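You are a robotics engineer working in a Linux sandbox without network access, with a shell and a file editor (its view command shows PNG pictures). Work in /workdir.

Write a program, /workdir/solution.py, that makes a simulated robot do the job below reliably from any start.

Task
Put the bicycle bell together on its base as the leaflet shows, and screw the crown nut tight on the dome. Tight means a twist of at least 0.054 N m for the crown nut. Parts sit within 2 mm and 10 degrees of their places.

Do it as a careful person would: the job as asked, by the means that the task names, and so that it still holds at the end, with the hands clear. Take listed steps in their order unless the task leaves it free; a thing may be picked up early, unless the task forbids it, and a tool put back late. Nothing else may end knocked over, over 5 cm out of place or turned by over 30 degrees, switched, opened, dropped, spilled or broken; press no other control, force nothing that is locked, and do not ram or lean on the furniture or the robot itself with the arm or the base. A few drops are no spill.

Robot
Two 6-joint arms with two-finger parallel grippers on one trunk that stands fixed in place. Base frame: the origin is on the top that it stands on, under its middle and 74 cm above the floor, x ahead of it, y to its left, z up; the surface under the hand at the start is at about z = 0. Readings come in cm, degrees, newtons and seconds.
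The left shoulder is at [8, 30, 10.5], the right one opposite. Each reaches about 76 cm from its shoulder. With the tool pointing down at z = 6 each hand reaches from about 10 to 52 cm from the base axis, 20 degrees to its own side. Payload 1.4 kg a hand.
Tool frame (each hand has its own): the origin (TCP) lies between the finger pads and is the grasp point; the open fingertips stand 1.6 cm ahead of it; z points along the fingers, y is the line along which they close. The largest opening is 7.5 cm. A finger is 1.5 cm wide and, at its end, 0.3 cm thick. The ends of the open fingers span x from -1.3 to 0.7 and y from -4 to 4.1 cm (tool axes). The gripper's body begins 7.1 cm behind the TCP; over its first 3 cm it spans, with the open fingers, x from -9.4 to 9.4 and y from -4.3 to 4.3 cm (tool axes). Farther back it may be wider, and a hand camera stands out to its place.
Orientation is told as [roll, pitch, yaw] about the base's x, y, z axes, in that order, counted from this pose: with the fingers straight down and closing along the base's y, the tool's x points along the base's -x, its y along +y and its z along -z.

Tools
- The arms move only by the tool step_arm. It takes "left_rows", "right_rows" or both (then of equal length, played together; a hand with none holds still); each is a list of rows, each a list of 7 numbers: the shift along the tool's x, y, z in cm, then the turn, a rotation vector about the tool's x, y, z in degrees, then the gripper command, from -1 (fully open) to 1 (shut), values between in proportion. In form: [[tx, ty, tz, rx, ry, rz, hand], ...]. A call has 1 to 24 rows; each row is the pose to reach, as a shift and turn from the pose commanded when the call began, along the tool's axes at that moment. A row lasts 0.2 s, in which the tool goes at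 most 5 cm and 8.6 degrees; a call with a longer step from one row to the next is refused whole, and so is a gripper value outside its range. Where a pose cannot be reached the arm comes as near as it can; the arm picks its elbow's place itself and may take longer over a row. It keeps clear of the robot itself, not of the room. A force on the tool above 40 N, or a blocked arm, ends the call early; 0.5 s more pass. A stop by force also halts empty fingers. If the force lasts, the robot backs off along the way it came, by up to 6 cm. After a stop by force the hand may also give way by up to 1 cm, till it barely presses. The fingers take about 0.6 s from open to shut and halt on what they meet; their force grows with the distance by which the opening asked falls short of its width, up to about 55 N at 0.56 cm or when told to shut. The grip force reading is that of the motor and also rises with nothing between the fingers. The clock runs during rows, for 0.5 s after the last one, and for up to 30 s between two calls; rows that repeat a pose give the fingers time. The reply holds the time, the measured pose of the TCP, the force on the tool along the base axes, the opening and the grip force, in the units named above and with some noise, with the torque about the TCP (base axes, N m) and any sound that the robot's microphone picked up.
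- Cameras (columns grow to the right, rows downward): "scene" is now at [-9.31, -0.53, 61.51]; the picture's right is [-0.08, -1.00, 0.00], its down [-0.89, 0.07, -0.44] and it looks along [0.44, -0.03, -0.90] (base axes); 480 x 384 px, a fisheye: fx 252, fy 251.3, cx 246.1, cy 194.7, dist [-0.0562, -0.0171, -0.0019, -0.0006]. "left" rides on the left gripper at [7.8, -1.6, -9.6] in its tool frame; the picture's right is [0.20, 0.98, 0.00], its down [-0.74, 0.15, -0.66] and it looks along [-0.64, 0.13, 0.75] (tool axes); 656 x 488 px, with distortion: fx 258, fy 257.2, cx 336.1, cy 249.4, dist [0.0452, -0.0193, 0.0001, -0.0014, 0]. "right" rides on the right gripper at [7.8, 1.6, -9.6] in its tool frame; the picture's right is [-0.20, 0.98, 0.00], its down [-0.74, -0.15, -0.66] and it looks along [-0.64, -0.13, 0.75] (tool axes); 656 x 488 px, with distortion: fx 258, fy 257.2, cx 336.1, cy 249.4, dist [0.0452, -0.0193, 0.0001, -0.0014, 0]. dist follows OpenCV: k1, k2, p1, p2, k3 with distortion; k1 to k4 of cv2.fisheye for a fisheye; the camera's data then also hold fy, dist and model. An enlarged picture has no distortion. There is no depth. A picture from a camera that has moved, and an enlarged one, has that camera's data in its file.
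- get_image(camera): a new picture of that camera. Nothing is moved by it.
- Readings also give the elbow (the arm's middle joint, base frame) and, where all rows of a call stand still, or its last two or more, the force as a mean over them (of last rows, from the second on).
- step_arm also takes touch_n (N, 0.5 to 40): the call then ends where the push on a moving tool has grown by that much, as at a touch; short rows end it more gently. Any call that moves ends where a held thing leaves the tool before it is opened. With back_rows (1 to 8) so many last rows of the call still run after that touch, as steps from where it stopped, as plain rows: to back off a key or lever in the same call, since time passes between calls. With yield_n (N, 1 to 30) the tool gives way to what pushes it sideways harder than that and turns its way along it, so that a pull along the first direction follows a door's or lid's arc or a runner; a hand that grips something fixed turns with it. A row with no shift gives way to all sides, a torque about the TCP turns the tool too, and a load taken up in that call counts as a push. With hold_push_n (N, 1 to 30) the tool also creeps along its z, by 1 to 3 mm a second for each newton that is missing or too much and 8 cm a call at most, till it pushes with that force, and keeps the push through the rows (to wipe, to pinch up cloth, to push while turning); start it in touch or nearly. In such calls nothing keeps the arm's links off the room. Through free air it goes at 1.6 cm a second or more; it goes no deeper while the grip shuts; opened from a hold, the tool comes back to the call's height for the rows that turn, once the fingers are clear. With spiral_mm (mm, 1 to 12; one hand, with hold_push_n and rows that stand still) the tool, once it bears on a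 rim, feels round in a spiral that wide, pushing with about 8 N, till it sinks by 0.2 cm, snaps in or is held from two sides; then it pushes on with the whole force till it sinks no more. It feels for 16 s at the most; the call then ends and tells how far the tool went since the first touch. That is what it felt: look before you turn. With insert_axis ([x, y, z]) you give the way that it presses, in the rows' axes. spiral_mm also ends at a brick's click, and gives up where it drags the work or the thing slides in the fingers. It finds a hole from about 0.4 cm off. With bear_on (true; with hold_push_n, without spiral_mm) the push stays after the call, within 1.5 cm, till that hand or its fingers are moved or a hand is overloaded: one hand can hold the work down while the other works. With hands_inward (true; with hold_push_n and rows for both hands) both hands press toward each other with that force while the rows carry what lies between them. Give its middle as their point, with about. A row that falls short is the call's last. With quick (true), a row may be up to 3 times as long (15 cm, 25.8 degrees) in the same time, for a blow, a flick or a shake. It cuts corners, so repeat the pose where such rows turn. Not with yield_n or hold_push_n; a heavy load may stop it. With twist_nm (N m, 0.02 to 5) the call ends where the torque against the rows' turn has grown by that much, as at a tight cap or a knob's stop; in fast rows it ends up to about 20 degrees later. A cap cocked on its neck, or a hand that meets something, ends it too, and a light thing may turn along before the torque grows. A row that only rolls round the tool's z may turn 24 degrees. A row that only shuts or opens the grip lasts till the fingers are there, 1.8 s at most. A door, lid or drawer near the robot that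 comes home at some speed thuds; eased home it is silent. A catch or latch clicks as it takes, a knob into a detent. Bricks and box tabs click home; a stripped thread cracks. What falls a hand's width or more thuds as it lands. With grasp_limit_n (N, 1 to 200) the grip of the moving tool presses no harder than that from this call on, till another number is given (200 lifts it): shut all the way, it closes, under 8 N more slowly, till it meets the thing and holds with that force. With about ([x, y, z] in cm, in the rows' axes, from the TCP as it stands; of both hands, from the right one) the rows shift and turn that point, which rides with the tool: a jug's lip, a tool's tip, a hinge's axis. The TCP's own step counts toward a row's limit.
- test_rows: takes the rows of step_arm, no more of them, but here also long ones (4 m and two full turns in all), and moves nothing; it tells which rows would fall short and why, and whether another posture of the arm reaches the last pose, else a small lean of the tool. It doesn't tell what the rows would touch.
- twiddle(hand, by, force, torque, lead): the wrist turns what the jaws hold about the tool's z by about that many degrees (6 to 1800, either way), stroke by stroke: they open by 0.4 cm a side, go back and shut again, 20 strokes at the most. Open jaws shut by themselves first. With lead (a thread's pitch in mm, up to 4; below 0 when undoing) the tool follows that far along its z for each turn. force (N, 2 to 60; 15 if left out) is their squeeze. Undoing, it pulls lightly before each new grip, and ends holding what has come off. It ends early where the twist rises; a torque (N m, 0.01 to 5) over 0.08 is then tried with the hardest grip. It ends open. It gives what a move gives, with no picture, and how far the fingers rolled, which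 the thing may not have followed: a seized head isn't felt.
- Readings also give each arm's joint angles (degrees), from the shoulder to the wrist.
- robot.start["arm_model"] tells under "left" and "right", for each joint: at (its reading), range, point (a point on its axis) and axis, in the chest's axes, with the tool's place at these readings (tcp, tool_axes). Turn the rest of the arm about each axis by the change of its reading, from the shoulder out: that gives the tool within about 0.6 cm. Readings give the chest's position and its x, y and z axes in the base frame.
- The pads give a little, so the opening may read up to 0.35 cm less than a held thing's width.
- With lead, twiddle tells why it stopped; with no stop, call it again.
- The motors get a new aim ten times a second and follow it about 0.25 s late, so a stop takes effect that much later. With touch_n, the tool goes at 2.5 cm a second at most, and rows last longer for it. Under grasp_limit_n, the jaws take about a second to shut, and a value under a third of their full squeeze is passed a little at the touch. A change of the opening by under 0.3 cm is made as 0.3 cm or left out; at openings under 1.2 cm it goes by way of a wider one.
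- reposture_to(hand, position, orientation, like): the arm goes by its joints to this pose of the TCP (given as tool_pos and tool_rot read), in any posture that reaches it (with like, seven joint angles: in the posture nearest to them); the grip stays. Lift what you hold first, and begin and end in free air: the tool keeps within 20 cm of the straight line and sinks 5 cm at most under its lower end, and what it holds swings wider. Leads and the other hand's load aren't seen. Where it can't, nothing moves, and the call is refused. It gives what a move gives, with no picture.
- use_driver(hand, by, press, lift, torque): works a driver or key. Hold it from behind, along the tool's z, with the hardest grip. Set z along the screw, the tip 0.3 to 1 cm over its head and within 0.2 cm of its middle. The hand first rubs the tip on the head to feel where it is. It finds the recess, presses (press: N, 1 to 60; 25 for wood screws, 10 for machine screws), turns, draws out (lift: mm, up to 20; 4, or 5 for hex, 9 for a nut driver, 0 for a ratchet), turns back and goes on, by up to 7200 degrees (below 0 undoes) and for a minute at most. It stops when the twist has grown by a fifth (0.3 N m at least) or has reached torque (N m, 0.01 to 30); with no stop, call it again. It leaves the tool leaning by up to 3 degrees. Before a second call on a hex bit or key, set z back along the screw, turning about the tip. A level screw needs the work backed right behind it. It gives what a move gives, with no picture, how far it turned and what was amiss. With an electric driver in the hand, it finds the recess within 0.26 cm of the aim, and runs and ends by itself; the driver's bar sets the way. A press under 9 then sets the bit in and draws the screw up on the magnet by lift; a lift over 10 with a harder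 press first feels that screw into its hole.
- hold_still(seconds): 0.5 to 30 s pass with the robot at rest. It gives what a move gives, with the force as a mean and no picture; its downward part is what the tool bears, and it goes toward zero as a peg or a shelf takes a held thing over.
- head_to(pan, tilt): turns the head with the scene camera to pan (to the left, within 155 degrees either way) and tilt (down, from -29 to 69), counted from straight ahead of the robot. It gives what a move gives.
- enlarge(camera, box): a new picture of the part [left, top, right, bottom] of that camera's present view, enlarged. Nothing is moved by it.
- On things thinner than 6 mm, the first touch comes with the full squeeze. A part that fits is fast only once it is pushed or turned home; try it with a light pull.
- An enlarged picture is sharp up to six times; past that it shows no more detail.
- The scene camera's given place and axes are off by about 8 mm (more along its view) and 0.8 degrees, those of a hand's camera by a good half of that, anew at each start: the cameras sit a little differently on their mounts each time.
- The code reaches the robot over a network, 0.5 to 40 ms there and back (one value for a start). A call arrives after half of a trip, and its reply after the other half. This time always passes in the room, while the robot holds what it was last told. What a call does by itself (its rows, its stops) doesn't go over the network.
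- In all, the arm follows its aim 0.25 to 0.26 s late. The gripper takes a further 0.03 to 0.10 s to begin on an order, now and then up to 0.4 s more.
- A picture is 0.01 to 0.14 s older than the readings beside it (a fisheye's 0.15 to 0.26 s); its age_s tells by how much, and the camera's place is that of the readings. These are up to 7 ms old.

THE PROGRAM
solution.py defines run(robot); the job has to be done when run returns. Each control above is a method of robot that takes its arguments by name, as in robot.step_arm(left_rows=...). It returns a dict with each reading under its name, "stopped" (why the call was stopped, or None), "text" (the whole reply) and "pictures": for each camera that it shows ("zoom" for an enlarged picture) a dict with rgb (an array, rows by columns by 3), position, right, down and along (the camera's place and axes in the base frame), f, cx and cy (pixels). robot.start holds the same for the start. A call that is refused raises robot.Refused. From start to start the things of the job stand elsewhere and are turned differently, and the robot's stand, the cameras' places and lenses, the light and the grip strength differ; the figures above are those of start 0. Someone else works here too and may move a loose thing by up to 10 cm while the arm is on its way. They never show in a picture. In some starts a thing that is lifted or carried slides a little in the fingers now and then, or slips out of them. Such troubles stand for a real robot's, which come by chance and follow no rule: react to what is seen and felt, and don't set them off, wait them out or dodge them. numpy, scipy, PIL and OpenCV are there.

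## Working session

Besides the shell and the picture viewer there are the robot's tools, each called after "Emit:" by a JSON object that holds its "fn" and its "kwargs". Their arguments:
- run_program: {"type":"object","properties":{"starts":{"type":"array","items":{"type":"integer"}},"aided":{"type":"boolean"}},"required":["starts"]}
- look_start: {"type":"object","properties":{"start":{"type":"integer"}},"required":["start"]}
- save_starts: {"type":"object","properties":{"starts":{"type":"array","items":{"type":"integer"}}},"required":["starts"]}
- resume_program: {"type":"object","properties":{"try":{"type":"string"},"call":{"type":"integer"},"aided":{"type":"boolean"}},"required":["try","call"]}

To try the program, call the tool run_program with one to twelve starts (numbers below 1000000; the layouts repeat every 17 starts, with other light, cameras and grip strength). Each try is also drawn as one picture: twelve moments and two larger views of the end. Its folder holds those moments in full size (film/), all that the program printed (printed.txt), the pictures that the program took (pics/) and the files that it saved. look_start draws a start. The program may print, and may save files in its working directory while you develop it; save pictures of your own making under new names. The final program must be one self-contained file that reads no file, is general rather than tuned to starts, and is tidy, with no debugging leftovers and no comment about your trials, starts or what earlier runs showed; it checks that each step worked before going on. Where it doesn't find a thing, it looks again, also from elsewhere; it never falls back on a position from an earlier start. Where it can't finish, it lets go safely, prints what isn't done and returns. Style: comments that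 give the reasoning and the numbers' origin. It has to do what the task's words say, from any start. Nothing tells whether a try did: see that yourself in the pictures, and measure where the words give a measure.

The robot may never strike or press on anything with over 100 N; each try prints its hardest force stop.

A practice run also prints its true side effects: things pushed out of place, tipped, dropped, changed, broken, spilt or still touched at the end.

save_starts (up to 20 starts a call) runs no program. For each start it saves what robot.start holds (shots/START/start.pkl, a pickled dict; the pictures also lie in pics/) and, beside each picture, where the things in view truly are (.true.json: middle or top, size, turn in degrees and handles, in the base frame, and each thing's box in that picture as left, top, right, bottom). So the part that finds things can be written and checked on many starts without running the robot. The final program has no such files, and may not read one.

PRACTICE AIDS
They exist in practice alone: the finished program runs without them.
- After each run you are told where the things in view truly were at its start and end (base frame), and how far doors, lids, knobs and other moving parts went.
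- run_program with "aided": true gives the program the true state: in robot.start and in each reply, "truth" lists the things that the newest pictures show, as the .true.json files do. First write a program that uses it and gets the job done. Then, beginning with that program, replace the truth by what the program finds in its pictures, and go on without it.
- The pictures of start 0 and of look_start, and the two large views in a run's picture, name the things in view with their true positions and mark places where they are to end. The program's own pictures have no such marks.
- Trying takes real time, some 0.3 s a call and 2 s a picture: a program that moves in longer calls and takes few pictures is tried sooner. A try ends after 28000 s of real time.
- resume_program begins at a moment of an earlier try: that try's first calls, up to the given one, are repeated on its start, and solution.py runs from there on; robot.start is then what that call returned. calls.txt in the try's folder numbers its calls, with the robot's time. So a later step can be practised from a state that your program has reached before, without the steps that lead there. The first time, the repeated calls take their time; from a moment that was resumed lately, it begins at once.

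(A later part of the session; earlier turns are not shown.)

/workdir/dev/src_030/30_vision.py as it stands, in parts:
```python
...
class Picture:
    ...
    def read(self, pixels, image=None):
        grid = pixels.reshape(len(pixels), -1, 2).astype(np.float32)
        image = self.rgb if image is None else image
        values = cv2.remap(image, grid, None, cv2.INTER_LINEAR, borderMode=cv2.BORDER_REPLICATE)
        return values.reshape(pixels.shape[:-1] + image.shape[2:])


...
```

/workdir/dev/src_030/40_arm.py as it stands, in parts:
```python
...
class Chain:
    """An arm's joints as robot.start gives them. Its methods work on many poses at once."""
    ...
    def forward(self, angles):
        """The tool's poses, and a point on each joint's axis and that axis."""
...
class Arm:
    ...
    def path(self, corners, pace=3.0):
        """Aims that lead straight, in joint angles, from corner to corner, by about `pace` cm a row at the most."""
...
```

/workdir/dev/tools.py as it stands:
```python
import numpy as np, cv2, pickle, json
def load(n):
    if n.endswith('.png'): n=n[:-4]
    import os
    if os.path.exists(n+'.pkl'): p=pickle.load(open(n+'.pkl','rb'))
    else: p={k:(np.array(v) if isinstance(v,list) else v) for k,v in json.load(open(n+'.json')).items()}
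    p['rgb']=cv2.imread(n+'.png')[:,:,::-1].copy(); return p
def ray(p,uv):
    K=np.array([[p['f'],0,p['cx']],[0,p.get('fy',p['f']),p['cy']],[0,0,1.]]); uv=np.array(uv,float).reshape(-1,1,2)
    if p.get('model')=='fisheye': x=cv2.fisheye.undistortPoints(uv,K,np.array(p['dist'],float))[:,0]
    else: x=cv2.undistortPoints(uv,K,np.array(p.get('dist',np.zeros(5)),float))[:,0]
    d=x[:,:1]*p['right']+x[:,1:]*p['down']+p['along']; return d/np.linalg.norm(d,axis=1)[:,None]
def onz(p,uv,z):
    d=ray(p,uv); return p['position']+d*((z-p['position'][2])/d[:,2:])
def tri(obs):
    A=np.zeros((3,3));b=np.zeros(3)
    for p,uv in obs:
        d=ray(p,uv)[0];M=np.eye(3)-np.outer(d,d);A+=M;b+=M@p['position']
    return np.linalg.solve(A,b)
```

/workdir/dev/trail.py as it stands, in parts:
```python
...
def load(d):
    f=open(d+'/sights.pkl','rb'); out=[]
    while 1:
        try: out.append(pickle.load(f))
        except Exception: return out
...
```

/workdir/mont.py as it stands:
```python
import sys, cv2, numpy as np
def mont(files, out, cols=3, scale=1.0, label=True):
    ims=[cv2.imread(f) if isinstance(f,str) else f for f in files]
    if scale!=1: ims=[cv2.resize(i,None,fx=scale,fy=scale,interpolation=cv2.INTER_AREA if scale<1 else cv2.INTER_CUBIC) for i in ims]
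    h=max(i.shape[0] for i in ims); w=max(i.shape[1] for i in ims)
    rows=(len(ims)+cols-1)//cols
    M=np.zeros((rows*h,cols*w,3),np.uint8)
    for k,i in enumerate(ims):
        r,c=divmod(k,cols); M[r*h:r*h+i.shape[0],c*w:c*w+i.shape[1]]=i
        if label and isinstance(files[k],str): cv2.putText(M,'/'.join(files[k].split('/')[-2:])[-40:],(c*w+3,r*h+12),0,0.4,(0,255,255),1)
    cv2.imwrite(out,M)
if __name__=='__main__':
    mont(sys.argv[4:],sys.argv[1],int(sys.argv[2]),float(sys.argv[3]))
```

```bash
cd /workdir; cat > /tmp/f.py <<'E'
exec(open('/workdir/dev/env.py').read())
st=pickle.load(open('shots/1/start.pkl','rb')); C={s:Chain(st,s) for s in('left','right')}
for d in sorted(glob.glob('runs/02[6-9]*'))+sorted(glob.glob('runs/030*')):
    if not os.path.exists(d+'/sights.pkl'): continue
    f=open(d+'/sights.pkl','rb'); tr=[]
    while True:
        try: s=pickle.load(f); tr+=s[-1]
        except EOFError: break
    o=[]
    for s in C:
        A=np.array([a for sd,a,t in tr if sd==s]); T,P,_=C[s].forward(A); P=np.concatenate([P,T[:,None,:3,3]],1); o+=[np.abs(P[...,1]).max(),P[...,0].min(),P[...,0].max()]
    print(d[5:],np.round(o).astype(int),end=' | ')
E
python3 /tmp/f.py; python3 mont.py /tmp/m.png 6 0.5 $(for k in $(seq 0 16); do echo shots/$k/pics/000_scene.png; done)
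```

```text
026_start136 [42 -1 48 42 -3 48] | 026_start137 [42  0 48 82 -9 48] | 026_start139 [42 -6 48 42 -6 48] | 026_start141 [42  5 48 85  2 48] | 026_start143 [42  2 49 42 -1 48] | 026_start144 [42  0 48 42 -6 48] | 026_start145 [ 66  -7  48  88 -12  49] | 026_start146 [42 -2 48 87 -1 48] | 026_start147 [42  1 48 42 -5 48] | 026_start149 [42 -2 49 42 -3 48] | 026_start151 [42  0 48 42  2 48] | 026_start152 [48 -5 48 42 -5 39] | 027_start162 [42  5 48 42  0 48] | 027_start163 [42  5 48 42 -2 48] | 027_start166 [42  5 48 42  5 48] | 027_start170 [42  5 48 42  5 48] | 027_start174 [42  5 48 42  5 48] | 028_start179 [42  4 48 42  0 48] | 028_start180 [45 -8 48 82 -7 48] | 028_start183 [42 -9 48 42  5 48] | 028_start190 [42 -6 48 42  2 48] | 029_start192 [41  5 48 42  2 48] | 029_start196 [42 -4 48 44 -3 48] | 029_start198 [ 76   0  48  47 -11  56] | 029_start200 [42 -8 48 42  5 48] | 030_start204 [43 -2 48 82 -7 48] | 030_start205 [56 -8 48 81 -6 48] | 030_start206 [42  1 48 79 -6 48] | 030_start207 [42  0 48 47 -4 48] | 030_start208 [42 -2 50 42 -2 49] | 030_start209 [42  5 48 42  2 48] | 030_start211 [42  2 49 42  0 48] | 030_start212 [42  0 48 42 -8 48] | 030_start214 [ 42  -1  48  86 -10  48] | 030_start216 [42 -6 48 42 -6 48] | 030_start218 [42  3 48 42  5 48] | 030_start220 [42  0 48 42  4 39] | 
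```

View /tmp/m.png

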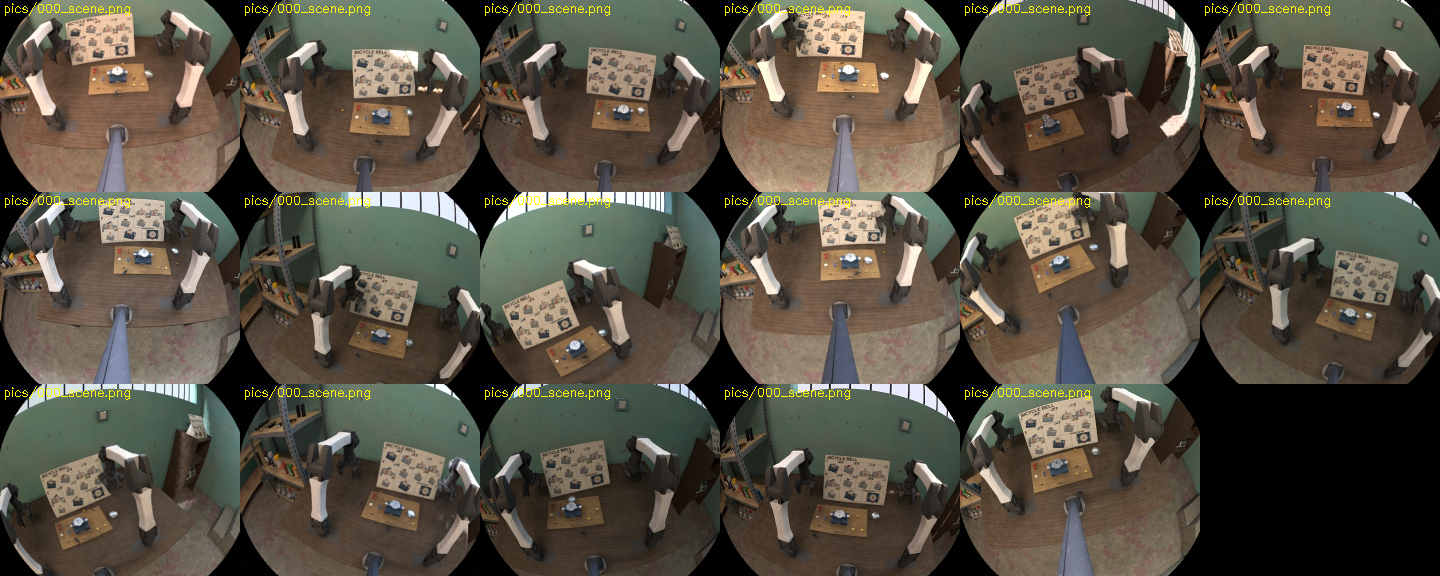

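```bash
cd /workdir; cat > /tmp/f.py <<'E'
exec(open('/workdir/dev/env.py').read())
st=pickle.load(open('shots/1/start.pkl','rb')); C={s:Chain(st,s) for s in('left','right')}
for d in ['runs/026_start137','runs/026_start145','runs/028_start180','runs/029_start198','runs/030_start206']:
    f=open(d+'/sights.pkl','rb'); tr=[]
    while True:
        try: s=pickle.load(f); tr+=s[-1]
        except EOFError: break
    print(d); last={}
    for i,(sd,a,t) in enumerate(tr):
        T,P,_=C[sd].forward(a); y=np.abs(np.r_[P[0,:,1],T[0,1,3]]).max()
        if y>52 or last.get(sd,(0,))[0]>52:
            if last[sd][0]<=52: print('   from',round(last[sd][2]),last[sd][1].round(0))
            if np.abs(a-last[sd][1]).max()>3: print('  ',sd,round(t),a.round(0),T[0,:3,3].round(0),Rotation.from_matrix(T[0,:3,:3]@FINGERS_DOWN).as_euler('xyz',degrees=True).round(0))
        last[sd]=(y,a,t)
E
python3 /tmp/f.py | head -60
```

```text
runs/026_start137
   from 158 [-24.  -6. 106.  79.  90. -24.]
   right 170 [-79.  43.  62.  47.  73. -31.] [ 19. -82.   6.] [ -2. -33. -43.]
   right 181 [-40.  27.  82.  74. 100.  93.] [ 36. -53.   7.] [  -3.  -10. -132.]
   right 194 [-24.  -6. 106.  79.  90. -24.] [ 24. -40.  14.] [-0. -0. -0.]
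runs/026_start145
   from 139 [-24.  -6. 107.  79.  90. -24.]
   left 173 [ -77.    8.  107.   70.   85. -107.] [10. 60.  7.] [ -4.  -6. -30.]
   left 185 [-24.  -6. 107.  79.  90. -24.] [24. 40. 14.] [-0. -0. -0.]
   from 162 [-24.  -6. 107.  79.  90. -24.]
   right 190 [-73.  57.  32.  73. 104.  46.] [ 20. -81.   8.] [   4.  -23. -123.]
   right 201 [-24.  -6. 107.  79.  90. -24.] [ 24. -40.  14.] [-0.  0. -0.]
   from 338 [-24.  -6. 107.  79.  90. -24.]
   left 509 [-84.  10. 103.  63.  99.  50.] [10. 60.  8.] [  3.  -9. 134.]
   left 523 [-24.  -6. 107.  79.  90. -23.] [24. 40. 14.] [0. 0. 0.]
   from 493 [-24.  -6. 107.  79.  90. -24.]
   right 527 [-74.  53.  37.  52.  80. -10.] [ 24. -86.  11.] [  2. -39. -62.]
   right 540 [-24.  -6. 106.  79.  90. -24.] [ 24. -40.  14.] [ 0. -0. -0.]
   from 687 [-24.  -6. 107.  79.  90. -24.]
   right 773 [-71.  61.  31.  50.  90.   5.] [ 26. -88.   8.] [  4. -39. -78.]
   right 783 [-67.  50.  49.  64. 121.  66.] [ 22. -81.   7.] [   5.  -35. -139.]
   right 795 [-10.  23.  58.  77. 107.  55.] [ 47. -39.  21.] [ 10. -26. -71.]
   from 973 [-24.  -6. 107.  79.  90. -24.]
   right 988 [-75.  53.  38.  51.  80. -10.] [ 24. -86.  11.] [  2. -39. -62.]
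   right 1001 [-24.  -6. 107.  79.  90. -24.] [ 24. -40.  14.] [ 0. -0. -0.]
   from 940 [-23.  -6. 106.  79.  90. -23.]
   left 1004 [-77.  11. 102.  63.  87. -47.] [10. 60.  8.] [ 0. -5. 30.]
   left 1014 [-23.  -5. 106.  79.  90. -23.] [24. 40. 14.] [ 0. -0.  0.]
   from 1268 [-24.  -6. 107.  79.  90. -24.]
   right 1287 [-71.  61.  29.  51.  90.   5.] [ 26. -88.   8.] [  3. -39. -78.]
   right 1302 [-85.  54.  41.  68.  55. -64.] [ 17. -83.   7.] [ -1. -39. -16.]
   right 1319 [-18.  30.  55.  77.  72. -22.] [ 48. -40.  18.] [ 10. -24.   5.]
runs/028_start180
   from 204 [-24.  -6. 106.  79.  90. -24.]
   right 216 [-79.  41.  60.  60.  78. -36.] [ 16. -78.   8.] [ -2. -23. -40.]
   right 227 [-66.  48.  51.  65. 123.  59.] [ 21. -79.   7.] [  -2.  -36. -130.]
   right 240 [-24.  -6. 106.  79.  90. -24.] [ 24. -40.  14.] [-0. -0.  0.]
   from 733 [-24.  -6. 107.  79.  90. -23.]
   right 748 [-86.  47.  52.  66.  57. -71.] [ 15. -81.   8.] [ -6. -36.  -9.]
   right 756 [-82.  43.  55.  70.  70. -69.] [ 15. -78.   8.] [ -4. -22. -10.]
   right 768 [-24.  -6. 107.  78.  90. -24.] [ 24. -40.  14.] [-0. -1. -0.]
   from 1171 [-24.  -6. 107.  79.  90. -24.]
   right 1185 [-86.  48.  48.  68.  57. -71.] [ 15. -81.   8.] [ -6. -36.  -8.]
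   right 1196 [-68.  47.  53.  54. 118.  41.] [ 21. -82.   8.] [  -2.  -37. -115.]
   right 1208 [-24.  -6. 107.  78.  91. -23.] [ 24. -40.  14.] [-1. -0. -1.]
runs/029_start198
   from 344 [-24.  -6. 107.  79.  90. -24.]
   left 381 [-83.  35.  71.  71.  95.  37.] [12. 70.  7.] [  2.  -6. 120.]
   left 392 [-24.  -6. 107.  79.  90. -24.] [24. 40. 14.] [-0.  0.  0.]
runs/030_start206
   from 344 [-24.  -6. 107.  79.  90. -24.]
   right 413 [-67.  12.  98.  76.  96.  72.] [ 20. -56.  10.] [  -7.   -4. -139.]
   right 416 [-83.  18.  94.  74.  99. 109.] [ 12. -63.   7.] [ -4. -11. 169.]
   right 428 [-67.  54.  42.  73. 124.  60.] [ 20. -79.   6.] [  -7.  -35. -129.]
   right 445 [-77.  37.  68.  79.  92. -78.] [ 11. -71.   8.] [3. 3. 1.]
   right 447 [ -79.   32.   74.   81.   84. -112.] [ 11. -70.   7.] [ 5. -8. 33.]
   right 464 [ 15.   9.  94.  66.  61. -67.] [ 38. -17.  13.] [  1. -31.  84.]
```

```bash
cd /workdir; grep "scan\|inspect" runs/028_start180/log.txt | sed -E 's/ +/ /g' | cut -c1-130 | head -60; python3 - <<'E'
import json,glob,numpy as np
for k in range(17):
    TR={}
    for c in('scene','left','right'):
        for x in json.load(open(f'/workdir/shots/{k}/pics/000_{c}.true.json'))['things']: TR.setdefault(x['name'],x['centre'])
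    print(k,{n.split()[-1]:[round(v) for v in c[:2]] for n,c in TR.items() if n.split()[-1] in('spring','arm','dome','nut','box','leaflet') or 'bell' not in n and abs(c[1])>35})
E
```

```text
#6 t8 c5 scan thumb lever 1.05 sup 0.76 n 248 [ 6.57 13.52 -5.41 -0.59 -1.99 -0.49]
#7 t8 c8 scan double gear 1.27 sup 0.74 n 187 [-0.93 13.54 -5.66 0.8 -1.8 7.03]
#8 t8 c9 scan keeper link 1.17 sup 0.93 n 108 [ -0.98 8.52 -5.46 -1.85 -0.06 179.89]
#9 t8 c18 scan rotor arm 1.10 sup 0.84 n 165 [-13.3 11.64 -7.14 -3.38 -6.95 156.09]
#10 t8 c20 scan first striker ring 1.78 sup 0.89 n 85 [-6.15 -8.55 -5.43 -5.99 -5.48 26.3 ]
#11 t8 c21 scan second striker ring 1.76 sup 0.89 n 84 [ -6.15 -13.53 -5.44 -0.56 -7.49 -17.88]
#12 t8 c22 scan bell dome 0.51 sup 0.64 n 227 [ 3.22 -22.4 -5.03 178.55 -6.12 -0.29]
#13 t8 c24 scan crown nut 1.08 sup 0.84 n 62 [ 6.7 -2.25 -6.23 -2.85 -0.31 14.39]
#14 t8 c29 scan lever spring 0.56 sup 0.70 n 97 [ 14.98 8.86 -6.71 96.12 -99.67 -47.05]
#26 t74 c34 scan bell dome 0.55 sup 0.66 n 230 [ 3.24 -22.42 -5.05 178.5 -3.77 -0.61]
#27 t74 c39 scan lever spring 0.55 sup 0.70 n 97 [ 14.97 8.76 -6.7 94.84 -100.54 -46.47]
#29 t86 c44 inspect thumb lever 1.08 t0 sup 0.74 n 277 [ 0.75 0.03 0.11 -0.02 -0.01 0.05]
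#35 t111 c46 scan bell dome 0.51 sup 0.63 n 164 [ 3.72 -22.8 -7. 2.05 2.87 2.98]
#36 t111 c51 scan lever spring 0.53 sup 0.70 n 92 [ 14.73 3.91 -6.69 95.32 -100.39 -46.94]
#38 t123 c55 inspect thumb lever 1.05 t0 sup 0.76 n 258 [ 0.67 0.08 0.02 -0.02 -0.01 0.09]
#68 t177 c66 scan lever spring 0.54 sup 0.70 n 97 [ 14.96 8.6 -6.69 96.69 -99.25 -47.26]
#70 t190 c75 inspect lever spring 0.02 t117 sup 0.68 n 341 [ 0.84 -0.55 0.91 98.51 -82.46 -62.91]
#72 t216 c89 inspect lever spring 0.02 t129 sup 0.56 n 330 [ -0.06 -1.59 -0.14 -23.35 -153.49 -73.57]
#74 t227 c96 inspect lever spring 0.00 t135 sup 0.51 n 329 [ -0.64 -0.63 0.51 -4.31 -164.51 -68.66]
#76 t244 c108 inspect lever spring 0.01 t148 sup 0.65 n 236 [ -2.05 1.89 1.35 -13.81 -169.42 -47.87]
#78 t266 c123 inspect lever spring 0.00 t34 sup 0.49 n 300 [ -1.21 -1.73 2.88 -13.52 -31.11 -19.57]
#80 t285 c137 inspect lever spring 0.01 t25 sup 0.79 n 14 [-3.08 -1.72 0.5 24.65 13.13 88.51]
#82 t303 c148 inspect lever spring 0.03 t0 sup 0.89 n 45 [-3.17 -1.86 -0.76 0.01 0.01 88.86]
#84 t318 c159 inspect lever spring 0.14 t43 sup 0.79 n 253 [-2.42 0.03 -1.36 32.64 34.43 83.28]
#86 t340 c171 inspect lever spring 0.02 t37 sup 0.75 n 49 [ -2.36 -1.91 0.13 -35.2 -21.86 92.9 ]
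#89 t370 c186 inspect lever spring 0.05 t121 sup 0.58 n 327 [ 0.23 0.59 0.46 70.55 -104.94 -42.5 ]
#91 t381 c196 inspect lever spring 0.07 t123 sup 0.67 n 336 [ 0.55 -0.11 0.36 105.28 -84.79 -58.79]
#94 t410 c211 inspect lever spring 0.05 t120 sup 0.56 n 331 [ 0.15 -1.3 0.57 74.64 -102.11 -45.52]
#96 t420 c220 inspect lever spring 0.10 t131 sup 0.66 n 332 [ 1.33 -0.33 -0.49 94.76 -101.89 -45.01]
#100 t453 c243 inspect lever spring 0.10 t35 sup 0.68 n 341 [ -1.19 -2.91 1.77 -2.27 53.47 168.12]
#102 t466 c255 inspect lever spring 0.08 t49 sup 0.67 n 341 [ -0.57 -0.39 0.21 -49.41 -1.69 -3.29]
#105 t505 c269 inspect lever spring -0.01 t0 sup 0.00 n 300 [ -1.69 1.47 0.02 0. -0. 170.01]
#108 t540 c296 inspect lever spring 0.04 t134 sup 0.61 n 342 [ 0.07 0.45 -1.59 110.52 -91.74 -46.82]
#110 t554 c306 inspect lever spring 0.01 t146 sup 0.98 n 48 [ 0.85 1.14 -0.01 146.25 1.06 0.32]
#113 t589 c320 inspect lever spring 0.01 t126 sup 0.55 n 326 [ 0.17 0.59 0.47 90.65 97.27 46.79]
#115 t611 c330 inspect lever spring -0.01 t132 sup 0.18 n 319 [ 2.03 0.91 0.82 121.12 77.04 51.97]
#118 t638 c344 inspect lever spring 0.09 t143 sup 0.68 n 339 [ 0.04 -0.05 0.22 143.12 -11.11 3.85]
#120 t649 c356 inspect lever spring 0.02 t117 sup 0.46 n 302 [ 0.15 -0.82 2.38 117.11 5.85 -3.42]
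#123 t679 c370 inspect lever spring 0.00 t88 sup 0.53 n 292 [ 0.3 -0.21 0.36 69.86 -100.24 -125.3 ]
#125 t706 c377 scan lever spring 0.54 sup 0.69 n 97 [ 14.97 8.58 -6.7 95.59 -99.99 -46.76]
#127 t719 c386 inspect lever spring 0.01 t123 sup 0.69 n 336 [ -0.75 -1.07 3.08 89.23 -96.32 -50.89]
#129 t748 c402 inspect lever spring -0.01 t95 sup 0.21 n 265 [ 0.07 -0.66 0.49 97.85 4.06 -44.1 ]
#131 t756 c409 inspect lever spring -0.00 t53 sup 0.35 n 339 [-1.08 -0.67 0.24 42.1 41.39 85.22]
#133 t772 c418 inspect lever spring 0.05 t90 sup 0.64 n 177 [ 0.18 0.16 0.99 77.52 68.9 88.2 ]
#135 t791 c429 inspect lever spring 0.01 t112 sup 0.52 n 221 [ 0.03 -0.34 0.69 108.42 -61.18 -66.83]
#137 t815 c442 inspect lever spring 0.05 t104 sup 0.52 n 256 [ 2.95 0.35 -0.27 79.25 79.79 62.33]
#139 t838 c452 inspect lever spring 0.01 t0 sup 0.43 n 99 [-3.46 -0.64 0.7 0. -0. 86.47]
#141 t852 c462 inspect lever spring 0.05 t149 sup 0.63 n 119 [ 2.24 1.03 0.45 94.53 -123.67 -32.5 ]
#143 t872 c475 inspect lever spring 0.04 t94 sup 0.62 n 295 [ 1.31 3.79 1.17 70.14 72.96 65.6 ]
#146 t902 c489 inspect lever spring 0.09 t121 sup 0.65 n 325 [ 1.69 1.17 -1.74 113.52 -74.16 -65.95]
#148 t912 c498 inspect lever spring 0.01 t114 sup 0.69 n 342 [ 0.32 -0.62 1.72 96.34 -80.19 -65.27]
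#151 t941 c515 inspect lever spring 0.59 t25 sup 0.67 n 299 [ -0.41 -0.05 0.54 32.19 10.31 148.32]
#154 t967 c528 inspect lever spring 0.62 t24 sup 0.65 n 342 [ -0.19 0.26 0.87 32.03 7.72 147.42]
#163 t1004 c544 inspect lever spring 0.68 t22 sup 0.68 n 327 [ -0.04 -0.27 0.01 28.69 6. 147.09]
#172 t1070 c558 inspect lever spring 0.92 t0 sup 0.78 n 368 [-0.22 0.02 -0.29 -0.01 -0. 6.64]
#196 t1142 c570 scan lever spring 0.53 sup 0.69 n 97 [ 14.96 8.72 -6.69 95.06 -100.37 -46.49]
#198 t1155 c580 inspect lever spring 0.09 t121 sup 0.64 n 340 [ 1.44 0.52 -1.48 103.57 -83.54 -60.32]
#200 t1185 c595 inspect lever spring -0.01 t0 sup 0.07 n 318 [-0.94 -1.23 0.4 -0. -0. 8.93]
#202 t1196 c602 inspect lever spring 0.02 t134 sup 0.51 n 326 [ -1.07 -0.22 0.59 106.65 95.19 44.89]
#204 t1214 c606 inspect lever spring 0.78 t0 sup 0.74 n 340 [ 0.09 1.14 -0.2 0.01 0.01 9.75]
0 {'arm': [22, -1], 'dome': [34, -20], 'nut': [42, -5], 'leaflet': [58, 8]}
1 {'spring': [36, -12], 'arm': [14, -6], 'dome': [33, -24], 'leaflet': [54, -9], 'box': [39, 70]}
2 {'spring': [42, 15], 'arm': [20, -11], 'dome': [36, -18], 'nut': [32, -26], 'leaflet': [57, -5], 'box': [44, 70]}
3 {'arm': [16, -3], 'dome': [29, -23], 'nut': [35, 19], 'leaflet': [52, 10]}
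4 {'spring': [42, 17], 'arm': [18, -4], 'dome': [41, 0], 'nut': [41, -14], 'leaflet': [59, -9]}
5 {'arm': [22, -7], 'dome': [31, -32], 'nut': [36, 9], 'leaflet': [59, -5], 'box': [44, 65]}
6 {'spring': [41, -12], 'arm': [23, -2], 'dome': [42, -35], 'nut': [31, -34], 'leaflet': [58, -7], 'box': [44, 65]}
7 {'spring': [35, 31], 'arm': [18, 16], 'dome': [34, -10], 'nut': [40, 12], 'leaflet': [58, 14]}
8 {'arm': [16, -13], 'dome': [24, -30], 'leaflet': [48, -2], 'box': [34, 65]}
9 {'spring': [39, 8], 'arm': [21, -10], 'dome': [29, -18], 'nut': [36, -30], 'leaflet': [53, -11], 'box': [39, 70]}
10 {'spring': [39, -18], 'arm': [15, 4], 'dome': [32, -30], 'leaflet': [52, -13], 'box': [39, 70]}
11 {'spring': [37, -15], 'arm': [19, 6], 'dome': [38, -8], 'nut': [32, 25], 'leaflet': [58, 0]}
12 {'spring': [42, -13], 'arm': [25, 4], 'dome': [32, -24], 'nut': [43, -8], 'leaflet': [57, -9]}
13 {'spring': [32, 17], 'arm': [20, -2], 'dome': [33, -13], 'nut': [44, 8], 'leaflet': [58, -8]}
14 {'spring': [37, -10], 'arm': [19, 3], 'dome': [42, 9], 'leaflet': [59, 4]}
15 {'spring': [38, 30], 'arm': [20, 20], 'dome': [38, -14], 'leaflet': [58, 1]}
16 {'arm': [7, -5], 'dome': [28, -20], 'nut': [32, -9], 'leaflet': [45, -3]}
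```

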